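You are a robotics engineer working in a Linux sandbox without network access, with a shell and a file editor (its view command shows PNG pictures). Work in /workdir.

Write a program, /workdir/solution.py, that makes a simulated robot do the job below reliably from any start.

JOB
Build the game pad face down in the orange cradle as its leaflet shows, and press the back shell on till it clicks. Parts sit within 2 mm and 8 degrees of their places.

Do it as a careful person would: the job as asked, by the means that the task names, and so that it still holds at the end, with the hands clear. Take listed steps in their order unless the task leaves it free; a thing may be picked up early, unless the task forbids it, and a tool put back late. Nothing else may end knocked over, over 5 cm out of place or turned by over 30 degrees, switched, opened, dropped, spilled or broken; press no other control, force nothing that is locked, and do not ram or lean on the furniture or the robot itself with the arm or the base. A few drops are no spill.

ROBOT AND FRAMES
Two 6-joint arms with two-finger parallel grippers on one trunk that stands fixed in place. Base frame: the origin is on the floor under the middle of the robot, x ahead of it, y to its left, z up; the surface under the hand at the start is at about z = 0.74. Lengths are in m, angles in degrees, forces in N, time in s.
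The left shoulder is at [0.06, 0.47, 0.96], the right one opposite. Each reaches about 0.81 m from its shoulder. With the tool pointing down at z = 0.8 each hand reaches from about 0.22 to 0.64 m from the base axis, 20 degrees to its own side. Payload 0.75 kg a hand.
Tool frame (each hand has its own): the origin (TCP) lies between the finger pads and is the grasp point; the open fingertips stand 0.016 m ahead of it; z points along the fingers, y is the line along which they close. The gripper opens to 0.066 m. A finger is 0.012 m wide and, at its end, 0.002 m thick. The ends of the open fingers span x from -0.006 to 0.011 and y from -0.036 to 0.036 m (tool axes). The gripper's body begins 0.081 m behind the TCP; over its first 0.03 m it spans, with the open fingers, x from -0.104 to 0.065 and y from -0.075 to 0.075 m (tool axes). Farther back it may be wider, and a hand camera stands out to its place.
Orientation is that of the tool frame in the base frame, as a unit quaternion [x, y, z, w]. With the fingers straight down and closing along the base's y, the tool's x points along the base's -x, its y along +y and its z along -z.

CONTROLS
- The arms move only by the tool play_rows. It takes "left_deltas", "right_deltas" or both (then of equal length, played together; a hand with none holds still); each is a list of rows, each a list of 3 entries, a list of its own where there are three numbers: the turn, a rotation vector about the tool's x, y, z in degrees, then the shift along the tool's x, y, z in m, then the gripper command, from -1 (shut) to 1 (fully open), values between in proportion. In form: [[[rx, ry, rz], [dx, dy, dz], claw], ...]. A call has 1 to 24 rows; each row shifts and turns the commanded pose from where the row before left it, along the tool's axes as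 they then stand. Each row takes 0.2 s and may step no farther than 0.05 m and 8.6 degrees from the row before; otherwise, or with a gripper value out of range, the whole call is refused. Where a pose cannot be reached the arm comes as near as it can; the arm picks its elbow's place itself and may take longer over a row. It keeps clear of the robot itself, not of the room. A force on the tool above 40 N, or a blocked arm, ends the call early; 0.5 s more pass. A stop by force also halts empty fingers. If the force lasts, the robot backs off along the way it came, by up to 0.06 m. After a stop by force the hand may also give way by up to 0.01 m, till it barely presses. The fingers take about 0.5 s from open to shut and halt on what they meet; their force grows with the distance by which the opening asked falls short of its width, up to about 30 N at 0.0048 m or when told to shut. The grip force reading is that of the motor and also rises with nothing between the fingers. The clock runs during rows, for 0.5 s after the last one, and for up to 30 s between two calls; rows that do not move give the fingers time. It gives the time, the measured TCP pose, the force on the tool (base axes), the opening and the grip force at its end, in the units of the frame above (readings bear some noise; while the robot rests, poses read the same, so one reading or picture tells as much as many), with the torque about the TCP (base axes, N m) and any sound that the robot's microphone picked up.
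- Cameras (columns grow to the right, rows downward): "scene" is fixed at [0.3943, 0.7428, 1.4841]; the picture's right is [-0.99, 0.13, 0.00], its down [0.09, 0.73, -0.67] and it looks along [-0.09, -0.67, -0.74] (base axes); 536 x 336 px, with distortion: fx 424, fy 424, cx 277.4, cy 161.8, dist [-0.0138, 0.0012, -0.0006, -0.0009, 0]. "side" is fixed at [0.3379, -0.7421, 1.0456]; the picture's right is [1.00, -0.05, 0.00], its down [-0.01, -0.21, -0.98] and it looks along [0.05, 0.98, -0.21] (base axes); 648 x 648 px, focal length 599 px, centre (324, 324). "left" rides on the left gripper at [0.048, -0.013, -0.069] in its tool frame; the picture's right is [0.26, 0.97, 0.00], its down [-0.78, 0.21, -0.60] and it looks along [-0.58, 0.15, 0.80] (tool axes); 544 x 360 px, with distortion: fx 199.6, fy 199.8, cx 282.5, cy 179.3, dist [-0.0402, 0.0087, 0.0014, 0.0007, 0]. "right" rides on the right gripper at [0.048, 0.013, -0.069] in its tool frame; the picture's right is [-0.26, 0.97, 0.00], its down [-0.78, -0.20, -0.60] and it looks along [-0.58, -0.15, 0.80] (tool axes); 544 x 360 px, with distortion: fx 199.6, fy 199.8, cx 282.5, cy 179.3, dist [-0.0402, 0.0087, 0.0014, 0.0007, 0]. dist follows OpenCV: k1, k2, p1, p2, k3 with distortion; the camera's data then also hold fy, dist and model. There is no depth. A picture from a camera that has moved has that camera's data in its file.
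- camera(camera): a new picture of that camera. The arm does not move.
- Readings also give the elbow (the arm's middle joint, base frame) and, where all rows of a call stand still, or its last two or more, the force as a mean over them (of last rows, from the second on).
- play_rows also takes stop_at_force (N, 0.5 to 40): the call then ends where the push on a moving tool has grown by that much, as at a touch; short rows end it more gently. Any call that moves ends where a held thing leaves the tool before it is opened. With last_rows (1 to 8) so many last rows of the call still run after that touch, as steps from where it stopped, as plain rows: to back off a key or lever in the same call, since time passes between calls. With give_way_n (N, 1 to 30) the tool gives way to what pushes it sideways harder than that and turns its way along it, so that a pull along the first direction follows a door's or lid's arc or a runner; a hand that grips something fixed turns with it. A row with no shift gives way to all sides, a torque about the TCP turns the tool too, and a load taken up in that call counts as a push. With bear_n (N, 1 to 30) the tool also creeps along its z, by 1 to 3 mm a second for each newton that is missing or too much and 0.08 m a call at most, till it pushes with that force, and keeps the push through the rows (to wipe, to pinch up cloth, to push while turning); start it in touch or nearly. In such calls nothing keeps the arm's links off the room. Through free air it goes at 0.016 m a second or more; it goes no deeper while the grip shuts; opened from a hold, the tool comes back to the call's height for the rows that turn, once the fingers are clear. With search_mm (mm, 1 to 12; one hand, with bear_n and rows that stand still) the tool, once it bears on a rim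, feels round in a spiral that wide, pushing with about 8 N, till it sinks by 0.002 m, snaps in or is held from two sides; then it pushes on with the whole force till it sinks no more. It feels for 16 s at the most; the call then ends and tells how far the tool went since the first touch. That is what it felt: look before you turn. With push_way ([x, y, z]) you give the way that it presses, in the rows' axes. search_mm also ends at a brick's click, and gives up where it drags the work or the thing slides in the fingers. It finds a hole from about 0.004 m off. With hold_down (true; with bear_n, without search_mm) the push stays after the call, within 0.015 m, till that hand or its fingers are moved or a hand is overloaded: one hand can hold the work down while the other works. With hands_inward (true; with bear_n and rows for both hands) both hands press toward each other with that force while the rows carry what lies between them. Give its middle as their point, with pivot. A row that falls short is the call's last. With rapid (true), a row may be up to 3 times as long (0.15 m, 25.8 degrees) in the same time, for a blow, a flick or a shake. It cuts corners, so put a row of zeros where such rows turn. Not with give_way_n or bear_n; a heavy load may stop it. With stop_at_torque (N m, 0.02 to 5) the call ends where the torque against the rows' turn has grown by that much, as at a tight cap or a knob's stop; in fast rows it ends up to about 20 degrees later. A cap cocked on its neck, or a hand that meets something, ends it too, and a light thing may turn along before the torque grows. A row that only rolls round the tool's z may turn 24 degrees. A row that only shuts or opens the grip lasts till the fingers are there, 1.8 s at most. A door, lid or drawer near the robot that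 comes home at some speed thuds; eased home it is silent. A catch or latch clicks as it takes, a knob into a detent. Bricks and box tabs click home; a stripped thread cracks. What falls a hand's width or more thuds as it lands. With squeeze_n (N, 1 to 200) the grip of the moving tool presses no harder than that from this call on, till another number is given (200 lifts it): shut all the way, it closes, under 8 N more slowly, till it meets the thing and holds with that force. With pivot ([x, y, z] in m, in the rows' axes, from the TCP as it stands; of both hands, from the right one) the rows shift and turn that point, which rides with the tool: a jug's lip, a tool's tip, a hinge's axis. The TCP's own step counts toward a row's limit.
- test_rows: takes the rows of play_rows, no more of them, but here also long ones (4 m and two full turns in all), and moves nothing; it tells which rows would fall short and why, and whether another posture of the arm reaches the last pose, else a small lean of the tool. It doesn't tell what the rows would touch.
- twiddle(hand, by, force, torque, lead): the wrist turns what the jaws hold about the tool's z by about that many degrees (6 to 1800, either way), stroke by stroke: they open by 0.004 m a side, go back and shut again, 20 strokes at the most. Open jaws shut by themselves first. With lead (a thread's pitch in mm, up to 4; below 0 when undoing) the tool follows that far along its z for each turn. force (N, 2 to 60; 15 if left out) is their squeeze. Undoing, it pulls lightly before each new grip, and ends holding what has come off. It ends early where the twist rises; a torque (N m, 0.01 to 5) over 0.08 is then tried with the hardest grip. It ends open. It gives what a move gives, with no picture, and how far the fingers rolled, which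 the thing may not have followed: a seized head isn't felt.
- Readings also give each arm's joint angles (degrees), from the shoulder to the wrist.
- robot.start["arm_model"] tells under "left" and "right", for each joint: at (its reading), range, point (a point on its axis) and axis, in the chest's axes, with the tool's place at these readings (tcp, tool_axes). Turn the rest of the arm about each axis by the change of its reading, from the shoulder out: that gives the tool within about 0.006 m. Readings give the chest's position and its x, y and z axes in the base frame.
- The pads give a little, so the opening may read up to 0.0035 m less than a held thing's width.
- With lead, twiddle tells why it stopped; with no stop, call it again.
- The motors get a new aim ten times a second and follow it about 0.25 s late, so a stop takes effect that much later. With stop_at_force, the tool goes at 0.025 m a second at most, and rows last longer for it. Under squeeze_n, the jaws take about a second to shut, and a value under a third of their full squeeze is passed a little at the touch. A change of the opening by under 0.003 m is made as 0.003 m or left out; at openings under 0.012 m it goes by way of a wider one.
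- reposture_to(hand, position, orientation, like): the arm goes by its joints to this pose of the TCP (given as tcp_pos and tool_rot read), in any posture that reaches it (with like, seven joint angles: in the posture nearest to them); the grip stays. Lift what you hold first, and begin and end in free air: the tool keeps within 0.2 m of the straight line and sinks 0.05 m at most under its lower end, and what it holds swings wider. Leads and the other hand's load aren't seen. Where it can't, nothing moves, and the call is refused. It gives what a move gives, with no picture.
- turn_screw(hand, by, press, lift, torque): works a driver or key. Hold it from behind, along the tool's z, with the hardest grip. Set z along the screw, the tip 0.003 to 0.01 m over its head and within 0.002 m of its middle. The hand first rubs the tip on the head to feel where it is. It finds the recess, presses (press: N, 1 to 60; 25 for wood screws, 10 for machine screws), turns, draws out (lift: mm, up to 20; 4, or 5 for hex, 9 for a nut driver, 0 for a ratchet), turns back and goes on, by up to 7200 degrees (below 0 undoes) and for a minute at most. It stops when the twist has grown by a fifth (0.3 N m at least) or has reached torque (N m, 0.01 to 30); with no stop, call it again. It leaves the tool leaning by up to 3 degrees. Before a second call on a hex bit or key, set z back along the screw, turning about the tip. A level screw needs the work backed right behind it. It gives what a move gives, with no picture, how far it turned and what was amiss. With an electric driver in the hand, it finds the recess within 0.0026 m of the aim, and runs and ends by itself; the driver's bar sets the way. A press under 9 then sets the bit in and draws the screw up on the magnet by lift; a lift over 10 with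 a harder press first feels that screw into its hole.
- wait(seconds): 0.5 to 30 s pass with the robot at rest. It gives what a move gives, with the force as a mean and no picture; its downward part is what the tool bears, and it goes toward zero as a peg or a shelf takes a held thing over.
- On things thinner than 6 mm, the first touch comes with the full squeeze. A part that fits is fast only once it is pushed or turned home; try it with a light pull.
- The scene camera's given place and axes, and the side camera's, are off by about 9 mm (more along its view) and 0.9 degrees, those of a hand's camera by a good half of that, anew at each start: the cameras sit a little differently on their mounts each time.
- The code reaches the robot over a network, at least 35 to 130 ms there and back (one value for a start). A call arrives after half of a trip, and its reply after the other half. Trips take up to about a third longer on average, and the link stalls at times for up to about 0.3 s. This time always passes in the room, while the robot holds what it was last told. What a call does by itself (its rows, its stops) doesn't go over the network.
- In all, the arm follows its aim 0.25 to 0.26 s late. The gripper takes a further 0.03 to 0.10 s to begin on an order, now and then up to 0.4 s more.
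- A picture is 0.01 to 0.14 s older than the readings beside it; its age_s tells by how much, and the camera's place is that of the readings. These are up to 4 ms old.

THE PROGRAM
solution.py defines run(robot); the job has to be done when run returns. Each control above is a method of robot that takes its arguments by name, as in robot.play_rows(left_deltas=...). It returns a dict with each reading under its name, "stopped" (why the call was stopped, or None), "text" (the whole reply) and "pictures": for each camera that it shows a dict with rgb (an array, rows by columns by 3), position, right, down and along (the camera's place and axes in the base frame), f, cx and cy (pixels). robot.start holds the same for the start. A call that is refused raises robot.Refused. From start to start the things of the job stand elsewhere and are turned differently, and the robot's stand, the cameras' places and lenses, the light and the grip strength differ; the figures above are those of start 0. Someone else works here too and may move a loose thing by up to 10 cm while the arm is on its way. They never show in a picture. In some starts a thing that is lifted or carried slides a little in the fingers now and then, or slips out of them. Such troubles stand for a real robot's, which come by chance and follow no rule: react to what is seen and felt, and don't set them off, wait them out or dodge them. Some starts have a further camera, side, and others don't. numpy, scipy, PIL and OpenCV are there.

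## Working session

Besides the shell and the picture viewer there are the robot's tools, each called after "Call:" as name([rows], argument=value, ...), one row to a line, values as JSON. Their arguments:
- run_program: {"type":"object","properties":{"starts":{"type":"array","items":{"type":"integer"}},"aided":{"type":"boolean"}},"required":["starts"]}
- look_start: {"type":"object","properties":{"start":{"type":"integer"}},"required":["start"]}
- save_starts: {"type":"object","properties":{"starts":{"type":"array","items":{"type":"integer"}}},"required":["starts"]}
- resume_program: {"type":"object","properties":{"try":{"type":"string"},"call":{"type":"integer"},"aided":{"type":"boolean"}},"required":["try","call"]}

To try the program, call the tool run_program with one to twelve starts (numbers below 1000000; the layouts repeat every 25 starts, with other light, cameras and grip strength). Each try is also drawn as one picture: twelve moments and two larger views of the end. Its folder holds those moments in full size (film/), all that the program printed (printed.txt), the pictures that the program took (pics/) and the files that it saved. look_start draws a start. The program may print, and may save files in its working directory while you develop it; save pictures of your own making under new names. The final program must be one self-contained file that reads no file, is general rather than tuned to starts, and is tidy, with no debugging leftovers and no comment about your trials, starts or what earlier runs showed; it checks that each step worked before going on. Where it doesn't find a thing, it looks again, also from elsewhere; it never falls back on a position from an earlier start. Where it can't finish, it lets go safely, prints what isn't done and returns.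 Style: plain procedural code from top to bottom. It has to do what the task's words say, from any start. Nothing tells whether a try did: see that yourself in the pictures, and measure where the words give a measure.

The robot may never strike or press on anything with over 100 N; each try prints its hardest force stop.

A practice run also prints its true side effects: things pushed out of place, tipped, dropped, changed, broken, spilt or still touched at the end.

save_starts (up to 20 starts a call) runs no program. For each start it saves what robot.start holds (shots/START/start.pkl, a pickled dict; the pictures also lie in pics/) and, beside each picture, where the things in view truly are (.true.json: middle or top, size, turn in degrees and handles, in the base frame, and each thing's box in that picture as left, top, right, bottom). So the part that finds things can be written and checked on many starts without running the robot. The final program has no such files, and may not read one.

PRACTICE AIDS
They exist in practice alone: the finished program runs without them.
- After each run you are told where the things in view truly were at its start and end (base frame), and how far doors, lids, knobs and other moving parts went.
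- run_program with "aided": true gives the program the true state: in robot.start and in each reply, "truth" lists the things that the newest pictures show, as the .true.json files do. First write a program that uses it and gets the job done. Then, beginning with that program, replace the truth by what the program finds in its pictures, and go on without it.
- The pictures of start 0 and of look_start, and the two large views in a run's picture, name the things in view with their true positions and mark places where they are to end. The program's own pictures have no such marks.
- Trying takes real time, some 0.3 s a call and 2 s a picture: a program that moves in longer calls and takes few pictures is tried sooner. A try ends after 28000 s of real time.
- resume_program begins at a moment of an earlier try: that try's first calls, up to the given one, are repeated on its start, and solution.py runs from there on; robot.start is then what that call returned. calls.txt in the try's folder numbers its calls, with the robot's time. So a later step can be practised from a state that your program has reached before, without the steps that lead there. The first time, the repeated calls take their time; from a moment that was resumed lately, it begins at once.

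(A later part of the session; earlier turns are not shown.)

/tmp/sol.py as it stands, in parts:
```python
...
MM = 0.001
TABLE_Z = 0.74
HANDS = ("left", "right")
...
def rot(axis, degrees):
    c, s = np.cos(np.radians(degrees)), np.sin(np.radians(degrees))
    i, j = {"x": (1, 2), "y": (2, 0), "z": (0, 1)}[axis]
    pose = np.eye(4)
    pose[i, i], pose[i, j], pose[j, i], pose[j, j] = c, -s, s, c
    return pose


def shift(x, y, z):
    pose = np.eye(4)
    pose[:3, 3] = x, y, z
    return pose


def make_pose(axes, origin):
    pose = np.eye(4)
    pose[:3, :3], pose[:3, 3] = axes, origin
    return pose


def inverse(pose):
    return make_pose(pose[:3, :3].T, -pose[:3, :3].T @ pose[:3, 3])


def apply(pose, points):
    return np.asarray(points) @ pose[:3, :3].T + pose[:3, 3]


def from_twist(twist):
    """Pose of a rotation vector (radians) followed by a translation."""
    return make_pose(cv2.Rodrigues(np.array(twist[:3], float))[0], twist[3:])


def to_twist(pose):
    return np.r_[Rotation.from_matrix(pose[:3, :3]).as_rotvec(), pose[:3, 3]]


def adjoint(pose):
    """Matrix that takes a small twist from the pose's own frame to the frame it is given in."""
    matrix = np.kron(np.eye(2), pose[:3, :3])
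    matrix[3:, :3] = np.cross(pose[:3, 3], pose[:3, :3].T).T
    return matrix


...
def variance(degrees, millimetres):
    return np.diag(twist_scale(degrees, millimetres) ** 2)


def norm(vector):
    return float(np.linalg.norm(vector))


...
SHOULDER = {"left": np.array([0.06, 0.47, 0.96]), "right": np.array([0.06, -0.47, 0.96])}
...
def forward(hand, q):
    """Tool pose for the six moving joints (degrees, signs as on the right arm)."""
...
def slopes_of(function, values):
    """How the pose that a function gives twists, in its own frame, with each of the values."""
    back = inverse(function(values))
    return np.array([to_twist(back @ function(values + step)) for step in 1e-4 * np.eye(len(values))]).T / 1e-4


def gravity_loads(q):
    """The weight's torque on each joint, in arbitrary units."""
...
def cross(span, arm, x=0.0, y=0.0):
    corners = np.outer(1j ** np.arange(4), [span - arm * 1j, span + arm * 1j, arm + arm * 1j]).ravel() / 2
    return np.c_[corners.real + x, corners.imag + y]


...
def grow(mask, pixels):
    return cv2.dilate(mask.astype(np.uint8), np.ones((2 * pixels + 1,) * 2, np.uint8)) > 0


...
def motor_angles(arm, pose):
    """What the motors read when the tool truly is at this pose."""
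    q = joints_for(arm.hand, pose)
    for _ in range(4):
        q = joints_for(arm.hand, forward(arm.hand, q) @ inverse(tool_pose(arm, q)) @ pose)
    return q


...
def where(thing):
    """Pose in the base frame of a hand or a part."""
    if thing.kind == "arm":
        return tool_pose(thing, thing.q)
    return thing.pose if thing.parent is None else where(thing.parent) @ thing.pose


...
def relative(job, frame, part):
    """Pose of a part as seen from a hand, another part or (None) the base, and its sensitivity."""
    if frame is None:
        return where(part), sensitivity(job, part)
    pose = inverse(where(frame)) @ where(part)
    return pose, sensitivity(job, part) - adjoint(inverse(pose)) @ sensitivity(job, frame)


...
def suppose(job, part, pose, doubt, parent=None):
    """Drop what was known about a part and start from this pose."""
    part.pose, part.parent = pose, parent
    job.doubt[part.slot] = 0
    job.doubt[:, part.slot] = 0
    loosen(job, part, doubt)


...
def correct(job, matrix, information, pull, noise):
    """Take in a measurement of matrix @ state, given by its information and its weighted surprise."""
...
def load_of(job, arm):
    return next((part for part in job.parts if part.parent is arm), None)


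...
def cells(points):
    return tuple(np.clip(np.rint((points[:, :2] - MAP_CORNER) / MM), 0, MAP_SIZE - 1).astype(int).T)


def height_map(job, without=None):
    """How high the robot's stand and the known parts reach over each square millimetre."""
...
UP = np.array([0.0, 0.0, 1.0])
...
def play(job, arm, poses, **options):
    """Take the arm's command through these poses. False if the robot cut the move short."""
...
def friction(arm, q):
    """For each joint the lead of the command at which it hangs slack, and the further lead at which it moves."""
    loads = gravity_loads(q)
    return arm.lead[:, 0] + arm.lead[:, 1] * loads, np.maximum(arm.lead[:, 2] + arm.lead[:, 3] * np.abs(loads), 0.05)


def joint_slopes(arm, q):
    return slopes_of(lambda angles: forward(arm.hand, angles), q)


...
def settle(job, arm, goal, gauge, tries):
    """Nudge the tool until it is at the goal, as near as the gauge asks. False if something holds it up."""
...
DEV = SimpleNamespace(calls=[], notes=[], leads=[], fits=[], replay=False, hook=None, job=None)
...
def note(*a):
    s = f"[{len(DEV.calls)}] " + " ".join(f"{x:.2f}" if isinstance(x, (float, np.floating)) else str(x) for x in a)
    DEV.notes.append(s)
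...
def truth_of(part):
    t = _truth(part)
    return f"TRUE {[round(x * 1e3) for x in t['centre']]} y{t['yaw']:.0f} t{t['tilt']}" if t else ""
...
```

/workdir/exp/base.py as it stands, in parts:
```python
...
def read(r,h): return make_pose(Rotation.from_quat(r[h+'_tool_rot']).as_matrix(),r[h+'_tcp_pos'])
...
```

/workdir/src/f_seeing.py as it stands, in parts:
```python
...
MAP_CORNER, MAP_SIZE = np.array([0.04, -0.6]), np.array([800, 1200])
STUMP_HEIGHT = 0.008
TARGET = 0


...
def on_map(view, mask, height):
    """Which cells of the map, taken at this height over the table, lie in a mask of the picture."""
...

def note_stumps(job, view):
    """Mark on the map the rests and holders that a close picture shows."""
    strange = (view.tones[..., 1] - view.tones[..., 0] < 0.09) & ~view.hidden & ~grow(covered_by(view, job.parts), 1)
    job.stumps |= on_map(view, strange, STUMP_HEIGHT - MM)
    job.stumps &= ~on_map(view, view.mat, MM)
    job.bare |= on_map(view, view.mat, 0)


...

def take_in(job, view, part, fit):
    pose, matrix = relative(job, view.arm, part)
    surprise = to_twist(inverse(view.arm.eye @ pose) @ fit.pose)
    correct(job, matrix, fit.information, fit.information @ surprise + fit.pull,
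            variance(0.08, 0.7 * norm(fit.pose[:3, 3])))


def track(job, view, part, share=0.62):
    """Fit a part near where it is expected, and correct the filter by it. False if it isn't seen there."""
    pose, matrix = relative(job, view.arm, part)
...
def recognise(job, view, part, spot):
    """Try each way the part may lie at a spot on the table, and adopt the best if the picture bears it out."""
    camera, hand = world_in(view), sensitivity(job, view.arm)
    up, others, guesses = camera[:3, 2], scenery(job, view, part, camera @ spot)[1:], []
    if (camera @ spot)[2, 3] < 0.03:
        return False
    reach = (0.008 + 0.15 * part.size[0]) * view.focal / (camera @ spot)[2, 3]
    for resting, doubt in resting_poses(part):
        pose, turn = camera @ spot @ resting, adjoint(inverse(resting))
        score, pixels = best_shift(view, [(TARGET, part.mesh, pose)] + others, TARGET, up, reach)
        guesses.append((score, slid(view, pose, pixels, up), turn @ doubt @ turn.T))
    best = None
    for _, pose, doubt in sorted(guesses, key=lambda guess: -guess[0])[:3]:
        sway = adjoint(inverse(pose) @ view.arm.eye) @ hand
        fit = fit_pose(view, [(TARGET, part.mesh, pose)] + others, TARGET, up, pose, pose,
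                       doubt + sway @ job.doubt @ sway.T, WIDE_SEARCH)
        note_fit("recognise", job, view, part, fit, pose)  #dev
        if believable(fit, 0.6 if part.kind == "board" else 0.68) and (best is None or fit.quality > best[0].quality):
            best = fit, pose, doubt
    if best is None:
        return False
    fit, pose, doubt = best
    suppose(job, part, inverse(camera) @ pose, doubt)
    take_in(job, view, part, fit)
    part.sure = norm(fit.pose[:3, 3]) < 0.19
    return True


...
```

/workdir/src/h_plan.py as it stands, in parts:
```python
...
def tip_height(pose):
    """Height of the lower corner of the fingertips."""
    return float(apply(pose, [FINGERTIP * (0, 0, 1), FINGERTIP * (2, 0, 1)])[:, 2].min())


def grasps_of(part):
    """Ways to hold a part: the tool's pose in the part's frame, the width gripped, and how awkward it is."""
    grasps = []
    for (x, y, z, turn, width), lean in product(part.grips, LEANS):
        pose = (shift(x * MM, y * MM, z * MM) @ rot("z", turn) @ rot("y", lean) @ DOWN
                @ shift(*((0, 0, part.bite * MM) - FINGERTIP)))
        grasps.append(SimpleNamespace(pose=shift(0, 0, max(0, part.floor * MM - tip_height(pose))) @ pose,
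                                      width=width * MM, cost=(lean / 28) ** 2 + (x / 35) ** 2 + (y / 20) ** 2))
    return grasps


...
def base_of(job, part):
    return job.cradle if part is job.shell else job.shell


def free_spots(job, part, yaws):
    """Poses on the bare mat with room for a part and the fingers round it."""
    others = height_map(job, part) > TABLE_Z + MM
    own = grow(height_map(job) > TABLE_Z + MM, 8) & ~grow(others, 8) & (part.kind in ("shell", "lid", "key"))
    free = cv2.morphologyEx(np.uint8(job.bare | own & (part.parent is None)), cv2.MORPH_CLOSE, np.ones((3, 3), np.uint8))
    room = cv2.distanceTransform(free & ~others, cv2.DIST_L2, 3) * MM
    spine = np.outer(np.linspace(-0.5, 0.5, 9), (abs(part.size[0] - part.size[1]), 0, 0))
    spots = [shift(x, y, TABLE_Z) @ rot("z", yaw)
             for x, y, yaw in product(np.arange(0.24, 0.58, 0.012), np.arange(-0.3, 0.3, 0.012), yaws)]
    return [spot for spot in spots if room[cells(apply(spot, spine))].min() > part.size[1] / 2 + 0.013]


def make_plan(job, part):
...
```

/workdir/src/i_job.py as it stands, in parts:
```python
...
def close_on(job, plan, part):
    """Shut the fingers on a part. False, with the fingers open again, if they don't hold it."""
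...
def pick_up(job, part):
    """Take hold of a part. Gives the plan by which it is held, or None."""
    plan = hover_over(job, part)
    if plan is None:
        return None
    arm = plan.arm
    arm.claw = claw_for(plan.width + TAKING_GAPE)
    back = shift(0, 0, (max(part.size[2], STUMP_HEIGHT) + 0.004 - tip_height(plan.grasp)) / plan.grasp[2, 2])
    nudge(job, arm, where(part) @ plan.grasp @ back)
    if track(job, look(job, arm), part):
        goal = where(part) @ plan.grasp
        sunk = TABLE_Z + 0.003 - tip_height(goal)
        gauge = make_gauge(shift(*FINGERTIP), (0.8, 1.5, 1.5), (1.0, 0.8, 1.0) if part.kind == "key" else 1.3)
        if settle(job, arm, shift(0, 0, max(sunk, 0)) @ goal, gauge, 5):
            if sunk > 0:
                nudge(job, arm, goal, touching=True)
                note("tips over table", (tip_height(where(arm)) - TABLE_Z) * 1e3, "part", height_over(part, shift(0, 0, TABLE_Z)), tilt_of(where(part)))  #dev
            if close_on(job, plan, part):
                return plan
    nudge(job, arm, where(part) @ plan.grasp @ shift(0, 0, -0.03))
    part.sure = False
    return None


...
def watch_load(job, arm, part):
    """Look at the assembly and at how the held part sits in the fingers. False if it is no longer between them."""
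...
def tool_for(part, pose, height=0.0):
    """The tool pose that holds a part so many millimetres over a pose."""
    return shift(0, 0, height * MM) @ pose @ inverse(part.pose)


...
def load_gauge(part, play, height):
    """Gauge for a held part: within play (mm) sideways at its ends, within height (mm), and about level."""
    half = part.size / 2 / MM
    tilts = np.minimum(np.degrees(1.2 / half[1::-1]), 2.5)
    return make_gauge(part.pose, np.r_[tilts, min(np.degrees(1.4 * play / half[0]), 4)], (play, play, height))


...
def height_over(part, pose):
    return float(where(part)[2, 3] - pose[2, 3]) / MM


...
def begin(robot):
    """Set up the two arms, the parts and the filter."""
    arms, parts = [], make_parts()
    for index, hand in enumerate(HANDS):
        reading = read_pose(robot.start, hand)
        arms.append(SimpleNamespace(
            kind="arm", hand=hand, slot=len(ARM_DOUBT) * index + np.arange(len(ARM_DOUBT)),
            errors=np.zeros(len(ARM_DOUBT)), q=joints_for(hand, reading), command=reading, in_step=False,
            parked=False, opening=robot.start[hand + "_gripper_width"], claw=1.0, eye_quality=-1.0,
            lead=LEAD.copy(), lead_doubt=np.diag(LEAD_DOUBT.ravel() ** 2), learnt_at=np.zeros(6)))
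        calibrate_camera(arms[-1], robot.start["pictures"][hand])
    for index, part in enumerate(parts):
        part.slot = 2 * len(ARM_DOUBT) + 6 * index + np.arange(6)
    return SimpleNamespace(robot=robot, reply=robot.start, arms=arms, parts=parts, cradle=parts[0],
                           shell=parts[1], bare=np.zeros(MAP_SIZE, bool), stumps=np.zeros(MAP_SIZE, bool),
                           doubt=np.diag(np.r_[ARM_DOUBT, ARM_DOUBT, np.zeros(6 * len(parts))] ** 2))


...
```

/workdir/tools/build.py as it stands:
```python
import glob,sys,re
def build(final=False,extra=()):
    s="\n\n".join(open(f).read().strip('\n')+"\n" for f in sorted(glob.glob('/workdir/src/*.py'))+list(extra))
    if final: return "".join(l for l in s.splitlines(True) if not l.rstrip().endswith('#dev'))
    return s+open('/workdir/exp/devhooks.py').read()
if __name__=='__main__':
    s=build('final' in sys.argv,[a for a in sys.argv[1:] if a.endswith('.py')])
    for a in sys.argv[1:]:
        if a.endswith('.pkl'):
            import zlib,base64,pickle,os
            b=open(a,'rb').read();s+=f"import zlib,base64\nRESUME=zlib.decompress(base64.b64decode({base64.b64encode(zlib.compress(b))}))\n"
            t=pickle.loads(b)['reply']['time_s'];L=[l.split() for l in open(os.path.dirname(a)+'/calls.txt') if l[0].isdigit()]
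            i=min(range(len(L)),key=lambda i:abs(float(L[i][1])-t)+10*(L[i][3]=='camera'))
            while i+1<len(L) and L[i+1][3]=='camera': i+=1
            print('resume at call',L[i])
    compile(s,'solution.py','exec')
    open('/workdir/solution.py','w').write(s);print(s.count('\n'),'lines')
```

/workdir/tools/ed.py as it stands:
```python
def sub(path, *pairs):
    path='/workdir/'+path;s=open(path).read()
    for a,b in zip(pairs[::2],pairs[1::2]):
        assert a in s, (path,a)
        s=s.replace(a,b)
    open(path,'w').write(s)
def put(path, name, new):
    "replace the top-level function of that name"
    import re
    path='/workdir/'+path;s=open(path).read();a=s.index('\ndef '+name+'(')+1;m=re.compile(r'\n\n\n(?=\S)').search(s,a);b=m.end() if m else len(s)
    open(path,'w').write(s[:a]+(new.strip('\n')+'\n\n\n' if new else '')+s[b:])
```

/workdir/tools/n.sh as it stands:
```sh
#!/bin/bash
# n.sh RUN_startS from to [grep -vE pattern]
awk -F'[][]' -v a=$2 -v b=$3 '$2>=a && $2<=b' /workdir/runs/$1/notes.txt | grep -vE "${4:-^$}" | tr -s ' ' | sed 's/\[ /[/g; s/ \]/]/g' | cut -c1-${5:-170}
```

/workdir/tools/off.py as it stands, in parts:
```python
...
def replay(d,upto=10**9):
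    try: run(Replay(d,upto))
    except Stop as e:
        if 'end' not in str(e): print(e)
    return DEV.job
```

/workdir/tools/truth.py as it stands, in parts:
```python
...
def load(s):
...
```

View /workdir/v/a.png

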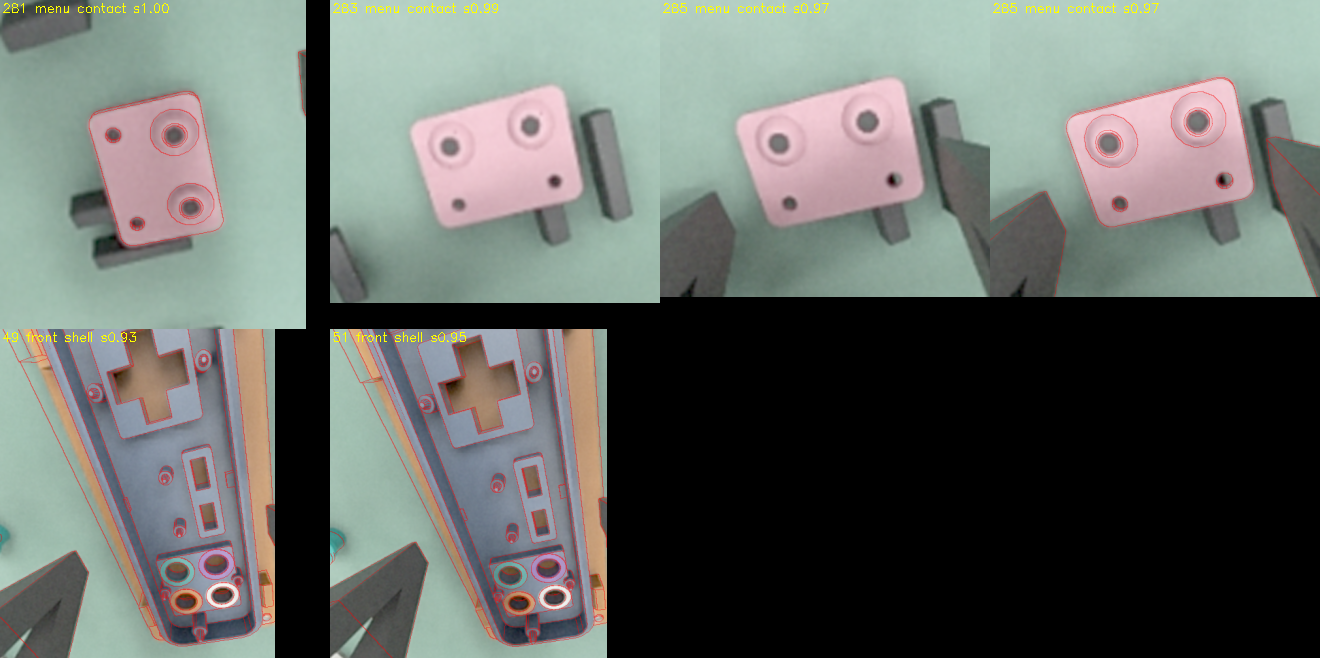

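```bash
cd /workdir && export OMP_NUM_THREADS=1 OPENBLAS_NUM_THREADS=1; cat tools/off.py; tools/n.sh 016_start7 0 43 "nudge|key|button|pad|board|back"
```

```text
import sys,pickle,time,json,glob
sys.path.insert(0,'/workdir/tools')
import build as _b, truth as _t
_src=_b.build();open('/tmp/sol.py','w').write(_src)
exec(compile(_src,'/tmp/sol.py','exec'))
DEV.replay=True
def overlay(view,bodies,owner=None,margin=20,gam=.7):
    c,s=window_for(view,bodies,owner,margin) if owner is not None else (np.zeros(2,int),view.size)
    z=4 if s.max()<150 else 2 if s.max()<400 else 1
    d=render(view,bodies,c,s,z);im=np.clip(cut_out(view,c,s),0,255)
    im=cv2.resize((255*(im/255)**gam).astype('u1'),None,fx=z,fy=z,interpolation=cv2.INTER_CUBIC)
    n=d.normal[d.face];pa=d.paint[d.face];e=np.zeros(d.face.shape,bool)
    e[1:]|=(np.abs(n[1:]-n[:-1]).sum(2)>.62)|(pa[1:]!=pa[:-1])|(np.abs(d.near[1:]-d.near[:-1])>.3);e[:,1:]|=(np.abs(n[:,1:]-n[:,:-1]).sum(2)>.62)|(pa[:,1:]!=pa[:,:-1])|(np.abs(d.near[:,1:]-d.near[:,:-1])>.3)
    im[e]=im[e]*.45+np.array([255,0,0])*.55
    return im[:,:,::-1].copy()
def sheet(ims,out,cols,w,labels=None):
    h=int(w*np.median([i.shape[0]/i.shape[1] for i in ims]));o=[]
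    for n,i in enumerate(ims):
        k=min(w/i.shape[1],h/i.shape[0]);i=cv2.resize(i,None,fx=k,fy=k,interpolation=cv2.INTER_AREA if k<1 else cv2.INTER_LINEAR)[:h,:w]
        o.append(np.pad(i,((0,h-i.shape[0]),(0,w-i.shape[1]),(0,0))))
        if labels: cv2.putText(o[-1],str(labels[n]),(2,12),0,.42,(0,255,255),1)
    while len(o)%cols:o.append(o[0]*0)
    cv2.imwrite(out,np.vstack([np.hstack(o[i:i+cols]) for i in range(0,len(o),cols)]))
class Stop(BaseException): pass
class Replay:
    class Refused(Exception): pass
    def __init__(s,d,upto=10**9):
        s.L=pickle.load(open(glob.glob(f'/workdir/runs/{d}*/log.pkl')[0] if '_' not in d else f'/workdir/runs/{d}/log.pkl','rb'));s.start=s.L['start'];s.i=0;s.upto=upto
        globals()['RESUME']=s.L.get('resume')
        DEV.calls.clear();DEV.notes.clear();DEV.fits.clear();DEV.leads.clear()
    def __getattr__(s,name):
        def f(**kw):
            if s.i>=min(s.upto,len(s.L['calls'])): raise Stop('end')
            n,k,r=s.L['calls'][s.i];s.i+=1
            if n!=name: raise Stop(f'diverged at {s.i}: {n} vs {name}')
            if isinstance(r,str): raise s.Refused(r)
            r=dict(r)
            if r.get('pictures'): r['pictures']={k:{**p,'rgb':cv2.imdecode(p['rgb'],1)} for k,p in r['pictures'].items()}
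            return r
        return f
def replay(d,upto=10**9):
    try: run(Replay(d,upto))
    except Stop as e:
        if 'end' not in str(e): print(e)
    return DEV.job
[0] eye left 1.00 0.88 [0.8 0.85 0.84]
[0] eye right 0.97 0.80 [0.84 0.87 0.87]
[5] recognise cradle s0.96 q0.70 n522 t0.02 d0.37 [1.55 -1.67 0.99 -0.76 -0.03 -0.29]
[5] recognise cradle s0.96 q0.70 n525 t0.02 d0.37 [1.44 -1.77 -6. -1.23 -5.99 -0.25]
[5] recognise cradle s0.97 q0.69 n535 t0.02 d0.37 [1.61 -1.61 8. 0.59 -8.12 -0.3]
[5] recognise front shell s0.48 q0.34 n412 t0.05 d0.45 [0.5 -0.06 -0.05 -2.15 -2.72 3.07]
[5] recognise front shell s0.64 q0.43 n396 t0.03 d0.45 [-0.21 0. -0. -8.17 1.98 1.31]
[5] recognise front shell s0.63 q0.43 n390 t0.03 d0.45 [-0.23 -0.01 6.99 -6.12 -4.5 1.36]
[7] track cradle s0.95 q0.67 n419 t0.01 d0.35 [0. -0.09 0.08 0.88 -0.57 -0.15]
[7] recognise front shell s0.97 q0.76 n980 t0.03 d0.49 [0.32 -0.03 -2.4 -0.28 -1.18 2.33]
[7] recognise front shell s0.30 q0.15 n362 t0.03 d0.48 [0.2 -0.05 0.87 -1.17 -2.07 1.42]
[7] recognise front shell s0.52 q0.38 n549 t0.03 d0.49 [-0.27 -0.04 -2.38 -5.75 0.11 1.74]
[9] track cradle s0.98 q0.65 n657 t0.01 d0.33 [0.08 -0.2 -0.04 1.52 -0.38 -0.72]
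[9] track front shell s0.96 q0.83 n508 t0.03 d0.45 [0.05 -0.08 -0.14 -0.15 -0.02 0.81]
[12] track cradle none
[12] track front shell s0.83 q0.51 n819 t0.02 d0.34 [-0.1 -0.73 4.33 -5.08 0.04 -0.89]
[14] track cradle none
[14] track front shell s0.86 q0.56 n1027 t0.01 d0.33 [-0.28 0.42 0.07 -0.12 1.04 0.97]
[16] track cradle s0.98 q0.69 n649 t0.01 d0.46 [0.2 0.25 -0.04 0.1 0.52 -1.95]
[16] track front shell s0.86 q0.46 n311 t0.01 d0.33 [0.23 -0.18 0.18 -0.07 0.13 0.68]
[16] ===== front shell t 33.10
[16] plan front shell left (0, 0, 9, 0, 58) lean 0 cost 3.22 spot [0.26 0.04] q [-47. 35. 100. 0. 45. -66.]
[18] recognise front shell s0.95 q0.63 n1137 t0.02 d0.13 [-0.16 -0.08 -0.03 0.92 -0.84 1.78]
[18] recognise front shell s0.45 q0.27 n545 t0.02 d0.13 [0.17 -0. -0.01 -0.71 1.35 1.7]
[18] recognise front shell s0.22 q0.08 n263 t0.02 d0.13 [-0.22 -0.08 2.5 0.65 -0.24 0.94]
[18] plan front shell left (0, 0, 9, 0, 58) lean 0 cost 3.02 spot [0.26 0.04] q [-47. 35. 100. 0. 45. -66.]
[20] track front shell s0.92 q0.61 n1100 t0.02 d0.11 [0. 0.06 0.02 -0.21 0.32 0.38]
[23] closed 57.00 of 58.00 force 22.70 [0.8, -1.6, 0.0]
[25] track cradle s0.97 q0.65 n233 t0.01 d0.34 [-0.67 -0.14 -0.19 -1.19 -1.12 -0.81]
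[25] track front shell s0.88 q0.60 n1051 t0.02 d0.09 [0.29 0.07 -0.09 -0.3 0.07 -0.1]
[26] put down at 6.49
[29] plan front shell right (0, 0, 9, 180, 58) lean 0 cost 0.65 spot None q [68. 54. 61. -1. 67. -21.]
[32] recognise front shell s0.90 q0.60 n1075 t0.02 d0.13 [0.56 -3.2 -0.14 3. -1.8 9.44]
[32] recognise front shell s0.35 q0.14 n415 t0.02 d0.14 [-0.23 0.03 -4.69 -1.92 -0.68 1.47]
[32] recognise front shell s0.34 q0.19 n407 t0.02 d0.14 [0.33 0.77 0.84 -2.68 0.05 0.82]
[32] plan front shell right (0, 0, 9, 180, 58) lean 0 cost 0.05 spot None q [68. 55. 60. -0. 66. -20.]
[34] track front shell s0.88 q0.62 n1054 t0.02 d0.12 [-0.29 -0.71 -0.1 1.99 -0.07 0.31]
[37] closed 57.00 of 58.00 force 23.00 [2.8, 4.7, 0.5]
[39] track cradle s0.90 q0.70 n193 t0.01 d0.15 [-1.06 -3.01 -0.55 4.91 0.07 -7.3]
[39] track front shell s0.88 q0.61 n1047 t0.02 d0.10 [-0.42 -0.41 -0.19 2.3 0.03 0.3]
[42] track cradle s0.93 q0.30 n126 t0.00 d0.12 [-0.31 -0.63 -0.12 0.06 -0.81 -0.07]
[42] track front shell s0.92 q0.63 n1102 t0.02 d0.10 [0.02 0.01 -0.01 0.02 0. 0.01]
[43] at gate [0.06 -0.1 -0.07 -0.32 -0.16 7.58] TRUE [465, -165, 776] y-89 t3
```

```bash
cd /workdir && export OMP_NUM_THREADS=1 OPENBLAS_NUM_THREADS=1; tools/n.sh 016_start7 23 29 "track"; python tools/see.py 016_start7 v/a.png 2 660 12 25 32 5
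```

```text
[23] closed 57.00 of 58.00 force 22.70 [0.8, -1.6, 0.0]
[26] nudge [0. 1.61 -0.13 0.29 -1.46 -0.25] miss [1.36 -2.65 7.48]
[26] put down at 6.49
[28] nudge [-0. -3.48 -0.24 -0.02 3.72 0.03] miss [-0.56 0.84 -0.82]
[29] plan front shell right (0, 0, 9, 180, 58) lean 0 cost 0.65 spot None q [68. 54. 61. -1. 67. -21.]
```

View /workdir/v/a.png

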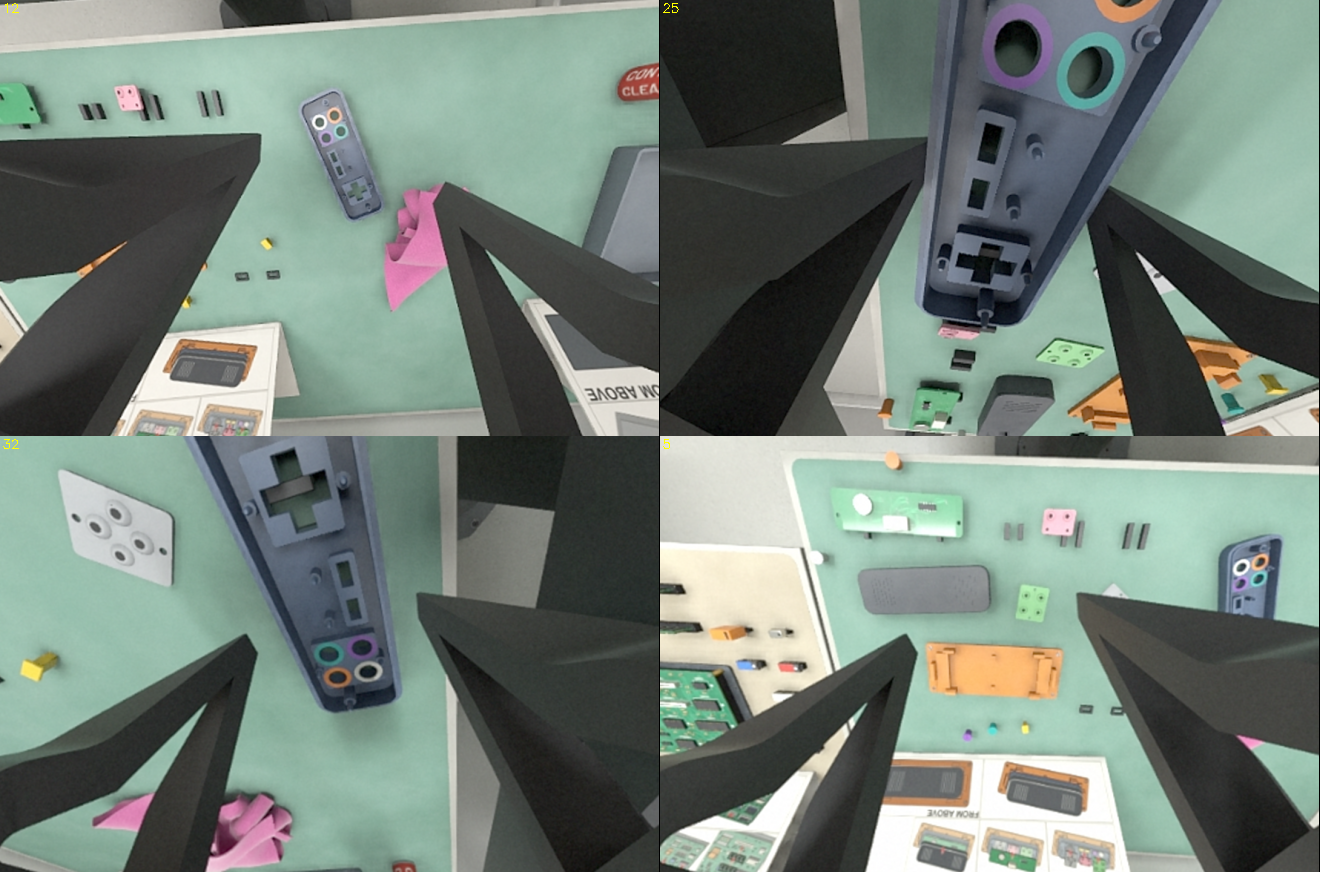

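```bash
cd /workdir && export OMP_NUM_THREADS=1 OPENBLAS_NUM_THREADS=1; cat > exp/k1.py <<'E'
exec(open('/workdir/tools/off.py').read())
for d in ('016_start4','016_start7','016_start10','016_start1'):
    L=pickle.load(open(f'/workdir/runs/{d}/log.pkl','rb'))
    for hand in HANDS:
        X=[];T=[];G=[];W=[]
        for h,q,c,ways,miss,n in L['leads']:
            if h!=hand: continue
            r=L['calls'][n-1][2];R=forward(h,q)[:3,:3]
            J=slopes_of(lambda a:forward(h,a),q)*57.296
            T.append(J.T@np.r_[R.T@r[h+'_moment'],R.T@r[h+'_contact_force']]);X.append(c-q);G.append(gravity_loads(q));W.append(ways)
        if len(X)<30: continue
        X,T,G,W=map(np.array,(X,T,G,W));o=[]
        for j in range(6):
            A=np.c_[T[:,j],G[:,j],np.ones(len(X))];k=np.linalg.lstsq(A,X[:,j],rcond=None)[0]
            s=np.abs(W[:,j])>.95
            o.append(f"{k[0]:.2f}deg/Nm g{k[1]:.1f} r{np.std(A@k-X[:,j]):.2f} f{np.mean(-T[s,j]*W[s,j]):.2f}~{np.std(T[s,j]*W[s,j]):.2f}")
        print(d,hand,len(X),' | '.join(o))
E
python exp/k1.py
```

```text
016_start4 left 39 -0.06deg/Nm g0.0 r0.28 f0.01~0.35 | -0.59deg/Nm g-0.5 r0.70 f0.07~0.48 | -0.25deg/Nm g-0.2 r0.47 f1.20~0.42 | -0.42deg/Nm g-5.8 r0.19 f-0.01~0.10 | -0.15deg/Nm g-1.5 r0.29 f0.09~0.68 | -3.15deg/Nm g0.0 r0.31 f0.01~0.03
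016_start4 right 164 -0.12deg/Nm g0.0 r0.32 f0.04~0.51 | -0.21deg/Nm g-0.7 r0.83 f0.03~0.66 | -0.34deg/Nm g0.1 r0.49 f1.46~0.54 | 0.02deg/Nm g-6.1 r0.23 f-0.01~0.14 | 0.05deg/Nm g-3.7 r0.34 f-0.10~1.04 | -3.10deg/Nm g0.0 r0.30 f0.03~0.03
016_start7 right 142 -0.30deg/Nm g0.0 r0.22 f0.12~0.35 | -0.38deg/Nm g-0.3 r0.60 f0.24~0.69 | -0.29deg/Nm g-1.2 r0.25 f1.30~0.69 | -0.36deg/Nm g-3.1 r0.21 f0.01~0.10 | -0.13deg/Nm g3.1 r0.32 f0.09~0.83 | -5.07deg/Nm g0.0 r0.28 f0.05~0.02
016_start10 left 83 -0.25deg/Nm g0.0 r0.31 f0.09~0.37 | -0.31deg/Nm g-0.6 r0.69 f0.04~0.77 | -0.31deg/Nm g-0.7 r0.32 f1.38~0.53 | 0.34deg/Nm g-5.9 r0.20 f-0.03~0.12 | 0.01deg/Nm g-0.4 r0.26 f-0.05~0.84 | -6.69deg/Nm g0.0 r0.30 f0.04~0.03
016_start10 right 91 -0.06deg/Nm g0.0 r0.30 f0.03~0.43 | -0.57deg/Nm g-0.8 r0.66 f0.63~0.86 | -0.37deg/Nm g-3.7 r0.50 f0.95~0.70 | -0.30deg/Nm g-4.6 r0.79 f-0.02~0.11 | 0.03deg/Nm g-1.3 r0.29 f0.01~0.70 | -2.17deg/Nm g0.0 r0.81 f0.01~0.02
016_start1 left 57 -0.19deg/Nm g0.0 r0.23 f0.05~0.43 | -0.69deg/Nm g-0.9 r0.62 f0.55~0.62 | -0.43deg/Nm g-1.9 r0.24 f1.09~0.37 | 0.16deg/Nm g-5.3 r0.42 f-0.10~0.08 | 0.02deg/Nm g-2.5 r0.28 f0.12~0.68 | -4.42deg/Nm g0.0 r0.43 f0.04~0.03
```

```bash
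cd /workdir && export OMP_NUM_THREADS=1 OPENBLAS_NUM_THREADS=1; cp -r src exp/src016; cat > exp/k2.py <<'E'
exec(open('/workdir/tools/off.py').read())
out=[]
_n=nudge
def nudge(job,arm,goal,touching=False):
    w=motor_angles(arm,goal);q0=arm.q;s=_n(job,arm,goal,touching);p=load_of(job,arm)
    if touching and p is not None and p.kind=='key': out.append((arm.hand,q0,w,arm.q,p.pose.copy(),s,job.reply[arm.hand+'_contact_force'],job.reply[arm.hand+'_moment'],friction(arm,w)))
    return s
for d in sys.argv[2:]: replay(d,340)
pickle.dump(out,open(sys.argv[1],'wb'))
E
python exp/k2.py /tmp/k_a.pkl 016_start10 016_start1 & python exp/k2.py /tmp/k_b.pkl 016_start4 016_start7; wait
cat > exp/k3.py <<'E'
exec(open('/workdir/tools/off.py').read())
from scipy.optimize import minimize
D=pickle.load(open('/tmp/k_a.pkl','rb'))+pickle.load(open('/tmp/k_b.pkl','rb'))
print(len(D),sum(d[5]>2 for d in D),'band',np.mean([d[8][1] for d in D],axis=0))
E=[]
for h,q0,w,q,P,s,F,M,fr in D:
    if s<2: continue
    J=slopes_of(lambda a:forward(h,a)@P,q);Jw=(forward(h,q)@P)[:3,:3]@J[3:]*57.3
    E.append((Jw,q-w,np.array(F)))
def cost(x,show=False):
    c=np.r_[np.exp(x[0]),1,np.exp(x[1:])];t=0
    for J,d,F in E:
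        A=c[:,None]*J.T;f=np.linalg.lstsq(A,d,rcond=None)[0];t+=np.sum((A@f-d)**2)
        if show and np.random.rand()<.25: print(d,f,F,J@d/57.3*1e3)
    return t/len(E)
r=minimize(cost,np.log([1,1,8,8,8]));print(np.exp(r.x),r.fun,cost(np.log([1,1,8,8,8])),cost(np.log([1,1,3,3,3])));cost(np.log([1,1,8,8,8]),True)
E
python exp/k3.py
```

```text
Not done: purple button
Not done: direction key
Not done: menu contact pad
128 80 band [0.31 0.87 0.49 0.14 0.11 0.31]
[    0.01     0.01 64583.45    13.13     3.32] 0.40683388404680076 0.6613694387366814 0.741938719719463
[-0.03 -0.09 -0.21  0.1  -0.05  0.13] [0.03 0.03 0.26] [-0.8  1.4  4.6] [ 1.18 -1.29  2.1 ]
[-0.01 -0.25 -0.07 -0.07  0.26  0.01] [-0.2   0.11  0.5 ] [-5.1  4.4  3.7] [ 0.01 -0.38  2.73]
[ 0.02 -0.41 -0.05 -0.05 -0.25  0.02] [-0.01 -0.07  0.58] [-1.6  1.5  3.9] [ 1.89 -1.95  4.55]
[ 0.02 -0.38  0.02  0.9   0.   -1.21] [-2.08 -2.59  1.51] [-3.4 -5.8  7.3] [0.43 0.69 3.93]
[-0.03 -0.25 -0.07 -0.18 -0.54  0.09] [0.23 0.03 0.26] [-1.4 -1.7  4.3] [2.77 1.73 4.29]
[ 0.04 -0.15 -0.26  0.82 -0.09 -0.8 ] [0.17 0.97 0.03] [-5.3 -5.7  7.1] [1.18 2.24 3.97]
[ 0.   -0.3  -0.14  0.82 -0.23 -0.77] [0.37 0.36 0.49] [-2.1  3.6  4.4] [ 2.37 -1.46  5.47]
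[ 0.03 -0.42 -0.15  0.17  0.19 -0.24] [-0.39  0.7   0.84] [-3.6  5.6  8.1] [ 1.55 -0.96  5.88]
[-0.   -0.32 -0.21 -1.11 -0.04  1.13] [-1.16  0.44  0.7 ] [-3.8  5.2  4.3] [ 0.21 -2.36  5.15]
[ 0.1  -0.41  0.17 -0.76 -0.17  0.34] [ 0.24 -0.13  0.51] [-2.  -1.3 11.4] [2.04 0.37 4.25]
[ 0.   -0.1  -0.33 -0.16  0.55 -0.06] [-0.11 -0.08  0.55] [ 0.1 -1.6  2.6] [ 0.63 -0.29  2.76]
[-0.07 -0.57  0.07  0.33 -0.06 -0.27] [-0.32 -0.07  1.02] [2.3 1.4 7.6] [1.45 1.07 5.16]
[-0.06 -0.47 -0.   -0.03 -0.18 -0.07] [-0.11 -0.25  0.86] [2.9 1.8 5. ] [2.26 0.8  4.69]
[-0.08 -0.62 -0.04  0.15  1.04 -0.01] [-0.92 -0.7   1.61] [-8.8 -8.2 15.2] [-1.15 -0.63  4.76]
```

```bash
cd /workdir && export OMP_NUM_THREADS=1 OPENBLAS_NUM_THREADS=1; cat > /tmp/e.py <<'E'
exec(open('/workdir/tools/ed.py').read())
put('src/f_seeing.py','take_in','''
def take_in(job, view, part, fit):
    """Correct the filter by a fit. Blur changes how big a small thing looks, so its distance counts for less."""
    pose, matrix = relative(job, view.arm, part)
    surprise, sight = to_twist(inverse(view.arm.eye @ pose) @ fit.pose), inverse(fit.pose)[:3, 3]
    noise = variance(0.08, 0.7 * norm(sight))
    noise[3:, 3:] += np.outer(sight, sight) * (1.2 * norm(sight) / view.focal / part.size.max()) ** 2
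    correct(job, matrix, fit.information, fit.information @ surprise + fit.pull, noise)
''')
sub('src/f_seeing.py','''def note_stumps(job, view):''','''def note_mat(job, view):
    """Mark on the map where a picture shows bare mat, and where it does so with a safe margin."""
    bare = on_map(view, view.mat, 0)
    job.bare |= bare
    job.free |= ~grow(cv2.medianBlur(np.uint8(~bare), 3), FREE_MARGIN)


def note_stumps(job, view):''',"    job.bare |= on_map(view, view.mat, 0)\n","    note_mat(job, view)\n","STUMP_HEIGHT = 0.008\n","STUMP_HEIGHT = 0.008\nFREE_MARGIN = 7\n",
'''    suppose(job, part, inverse(camera) @ pose, doubt)
''','''    sway, surprise = adjoint(inverse(pose) @ view.arm.eye) @ hand, to_twist(inverse(pose) @ fit.pose)
    if surprise @ np.linalg.solve(doubt + sway @ job.doubt @ sway.T, surprise) > 20:
        doubt = variance(10, 10)
    suppose(job, part, inverse(camera) @ pose, doubt)
''')
sub('src/i_job.py',"    job.bare |= on_map(view, view.mat, 0)\n","    note_mat(job, view)\n","bare=np.zeros(MAP_SIZE, bool), stumps=np.zeros(MAP_SIZE, bool),\n","bare=np.zeros(MAP_SIZE, bool), free=np.zeros(MAP_SIZE, bool),\n                           stumps=np.zeros(MAP_SIZE, bool),\n",
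'''            if close_on(job, plan, part):
                return plan
''','''            if close_on(job, plan, part):
                nudge(job, arm, shift(0, 0, 0.012) @ where(arm))
                watch_load(job, arm, part)
                return plan
''')
put('src/h_plan.py','free_spots','''
def free_spots(job, part, yaws):
    """Poses on the bare mat with room for a part and the fingers round it."""
    others = height_map(job, part) > TABLE_Z + MM
    own = (height_map(job) > TABLE_Z + MM) & ~others & (part.kind in ("shell", "lid", "key")) & (part.parent is None)
    free = (job.free | grow(own, 2 * FREE_MARGIN + 2)) & ~grow(others, FREE_MARGIN)
    room = (cv2.distanceTransform(np.uint8(free), cv2.DIST_L2, 3) + FREE_MARGIN) * MM
    spine = np.outer(np.linspace(-0.5, 0.5, 9), (abs(part.size[0] - part.size[1]), 0, 0))
    spots = [shift(x, y, TABLE_Z) @ rot("z", yaw)
             for x, y, yaw in product(np.arange(0.24, 0.58, 0.012), np.arange(-0.3, 0.3, 0.012), yaws)]
    return [spot for spot in spots if room[cells(apply(spot, spine))].min() > part.size[1] / 2 + 0.013]
''')
sub('src/h_plan.py','''        grasps.append(SimpleNamespace(pose=shift(0, 0, max(0, part.floor * MM - tip_height(pose))) @ pose,
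                                      width=width * MM, cost=(lean / 28) ** 2 + (x / 35) ** 2 + (y / 20) ** 2))
''','''        hidden_stem = (part.name == "direction key") * min(max(lean + 10, 0) / 7, 3)
        grasps.append(SimpleNamespace(pose=shift(0, 0, max(0, part.floor * MM - tip_height(pose))) @ pose, width=width * MM,
                                      cost=(lean / 28) ** 2 + (x / 35) ** 2 + (y / 20) ** 2 + hidden_stem))
''')
E
python /tmp/e.py
cat > exp/ins1.py <<'E'
GIVE = np.array([1, 1, 1, 5, 5, 5])

def stroke(job, arm, path, depth):
    fall = -(where(arm)[:3, :3] @ joint_slopes(arm, arm.q)[3:])[2]
    press, (slack, band) = GIVE * fall * depth * MM / (GIVE * fall @ fall), friction(arm, arm.q)
    steps = np.diff(np.vstack([arm.q, path]), axis=0)
    ways, commands = np.sign(press), []
    for q, step in zip(path, steps):
        ways = np.clip(ways + step / 0.01, -1, 1)
        commands.append(forward(arm.hand, q + slack + press + band * ways))
    play(job, arm, commands)

def feel_gate(job, part, seat):
    pose, matrix = relative(job, base_of(job, part), part)
    miss = seat[2, 3] + (part.gate - 0.1) * MM - pose[2, 3]
    if abs(miss) < 0.003:
        w = np.array([[1 / 0.0003 ** 2]])
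        correct(job, pose[2:3, :3] @ matrix[3:], w, w[0] * miss, 0)

def off(part, seat):
    return (to_twist(inverse(where(DEV.job.shell) @ seat) @ where(part)) * _U)

def trial(job, arm, part, seat, kind, rng):
    base = job.shell
    nudge(job, arm, shift(0, 0, (part.gate + 5 - height_over(part, where(base) @ seat)) * MM) @ where(arm), touching=True)
    before = part.pose.copy()
    watch_load(job, arm, part)
    note("SLIP", to_twist(part.pose @ inverse(before))[:3] * 57.3, truth_of(part))
    out = rot("z", arm.q[0])[:3, 0] * MM
    tilt = from_twist(np.r_[np.cross(UP, out / MM) * np.radians(kind.get('tilt', 0)), 0, 0, 0])
    def at(r):
        p = where(base) @ seat
        return make_pose((tilt @ p)[:3, :3], p[:3, 3] + r * out)
    settle(job, arm, tool_for(part, at(-2.2), part.gate + 2.5), load_gauge(part, 1.0, 2), 2)
    nudge(job, arm, tool_for(part, at(-2.2), part.gate - 1.5), touching=True)
    h0 = off(part, seat)
    watch_load(job, arm, part)
    h1 = off(part, seat)
    feel_gate(job, part, seat)
    h2 = off(part, seat)
    n, per, amp = 24, kind['per'], kind['amp']
    r0 = min((where(part) - at(0))[:3, 3] @ out / MM ** 2, -1.2)
    path = np.linspace(motor_angles(arm, tool_for(part, at(max(r0, -1.6)), part.gate)), motor_angles(arm, tool_for(part, at(1.5), part.gate)), n)
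    reach = norm(where(part)[:2, 3] - SHOULDER[arm.hand][:2])
    path[:, 0] += np.degrees(amp * MM / reach) * 2 / np.pi * np.arcsin(np.cos(2 * np.pi * np.arange(n) / per)) * (np.arange(n) < n - 1)
    stroke(job, arm, path, kind['depth'])
    h3, f3 = off(part, seat), job.reply[arm.hand + "_contact_force"]
    here = make_pose((where(base) @ seat)[:3, :3], np.r_[where(part)[:2, 3], at(0)[2, 3]])
    if h3[5] < part.gate - 0.5:
        nudge(job, arm, tool_for(part, here, part.gate - 4.5), touching=True)
    h4 = off(part, seat)
    note("TRIAL", part.name.replace(' ', '_'), kind['n'], int(h4[5] < part.gate - 2.5), h0[3:], h1[3:], h2[3:], "rub", h3[3:], f3, "push", h4[3:])
    return h4[5] < part.gate - 2.5

KINDS_T = [dict(n='A', per=4, amp=1.6, depth=2), dict(n='B', per=6, amp=1.4, depth=2), dict(n='C', per=6, amp=1.4, depth=3.5), dict(n='D', per=6, amp=1.4, depth=2, tilt=4)]
_feed = feed_in
def feed_in(job, arm, part, seat):
    if part.kind != 'key': return _feed(job, arm, part, seat)
    rng = np.random.default_rng(len(DEV.calls))
    for i in range(24):
        if i % 4 == 0: order = rng.permutation(4)
        if trial(job, arm, part, seat, KINDS_T[order[i % 4]], rng) and i >= 7: return True
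        if arm.opening < .004: return False
    return False
_install = install
def install(job, part):
    return part.kind != 'pad' and _install(job, part)
E
python tools/build.py exp/ins1.py
```

```text
1722 lines
```

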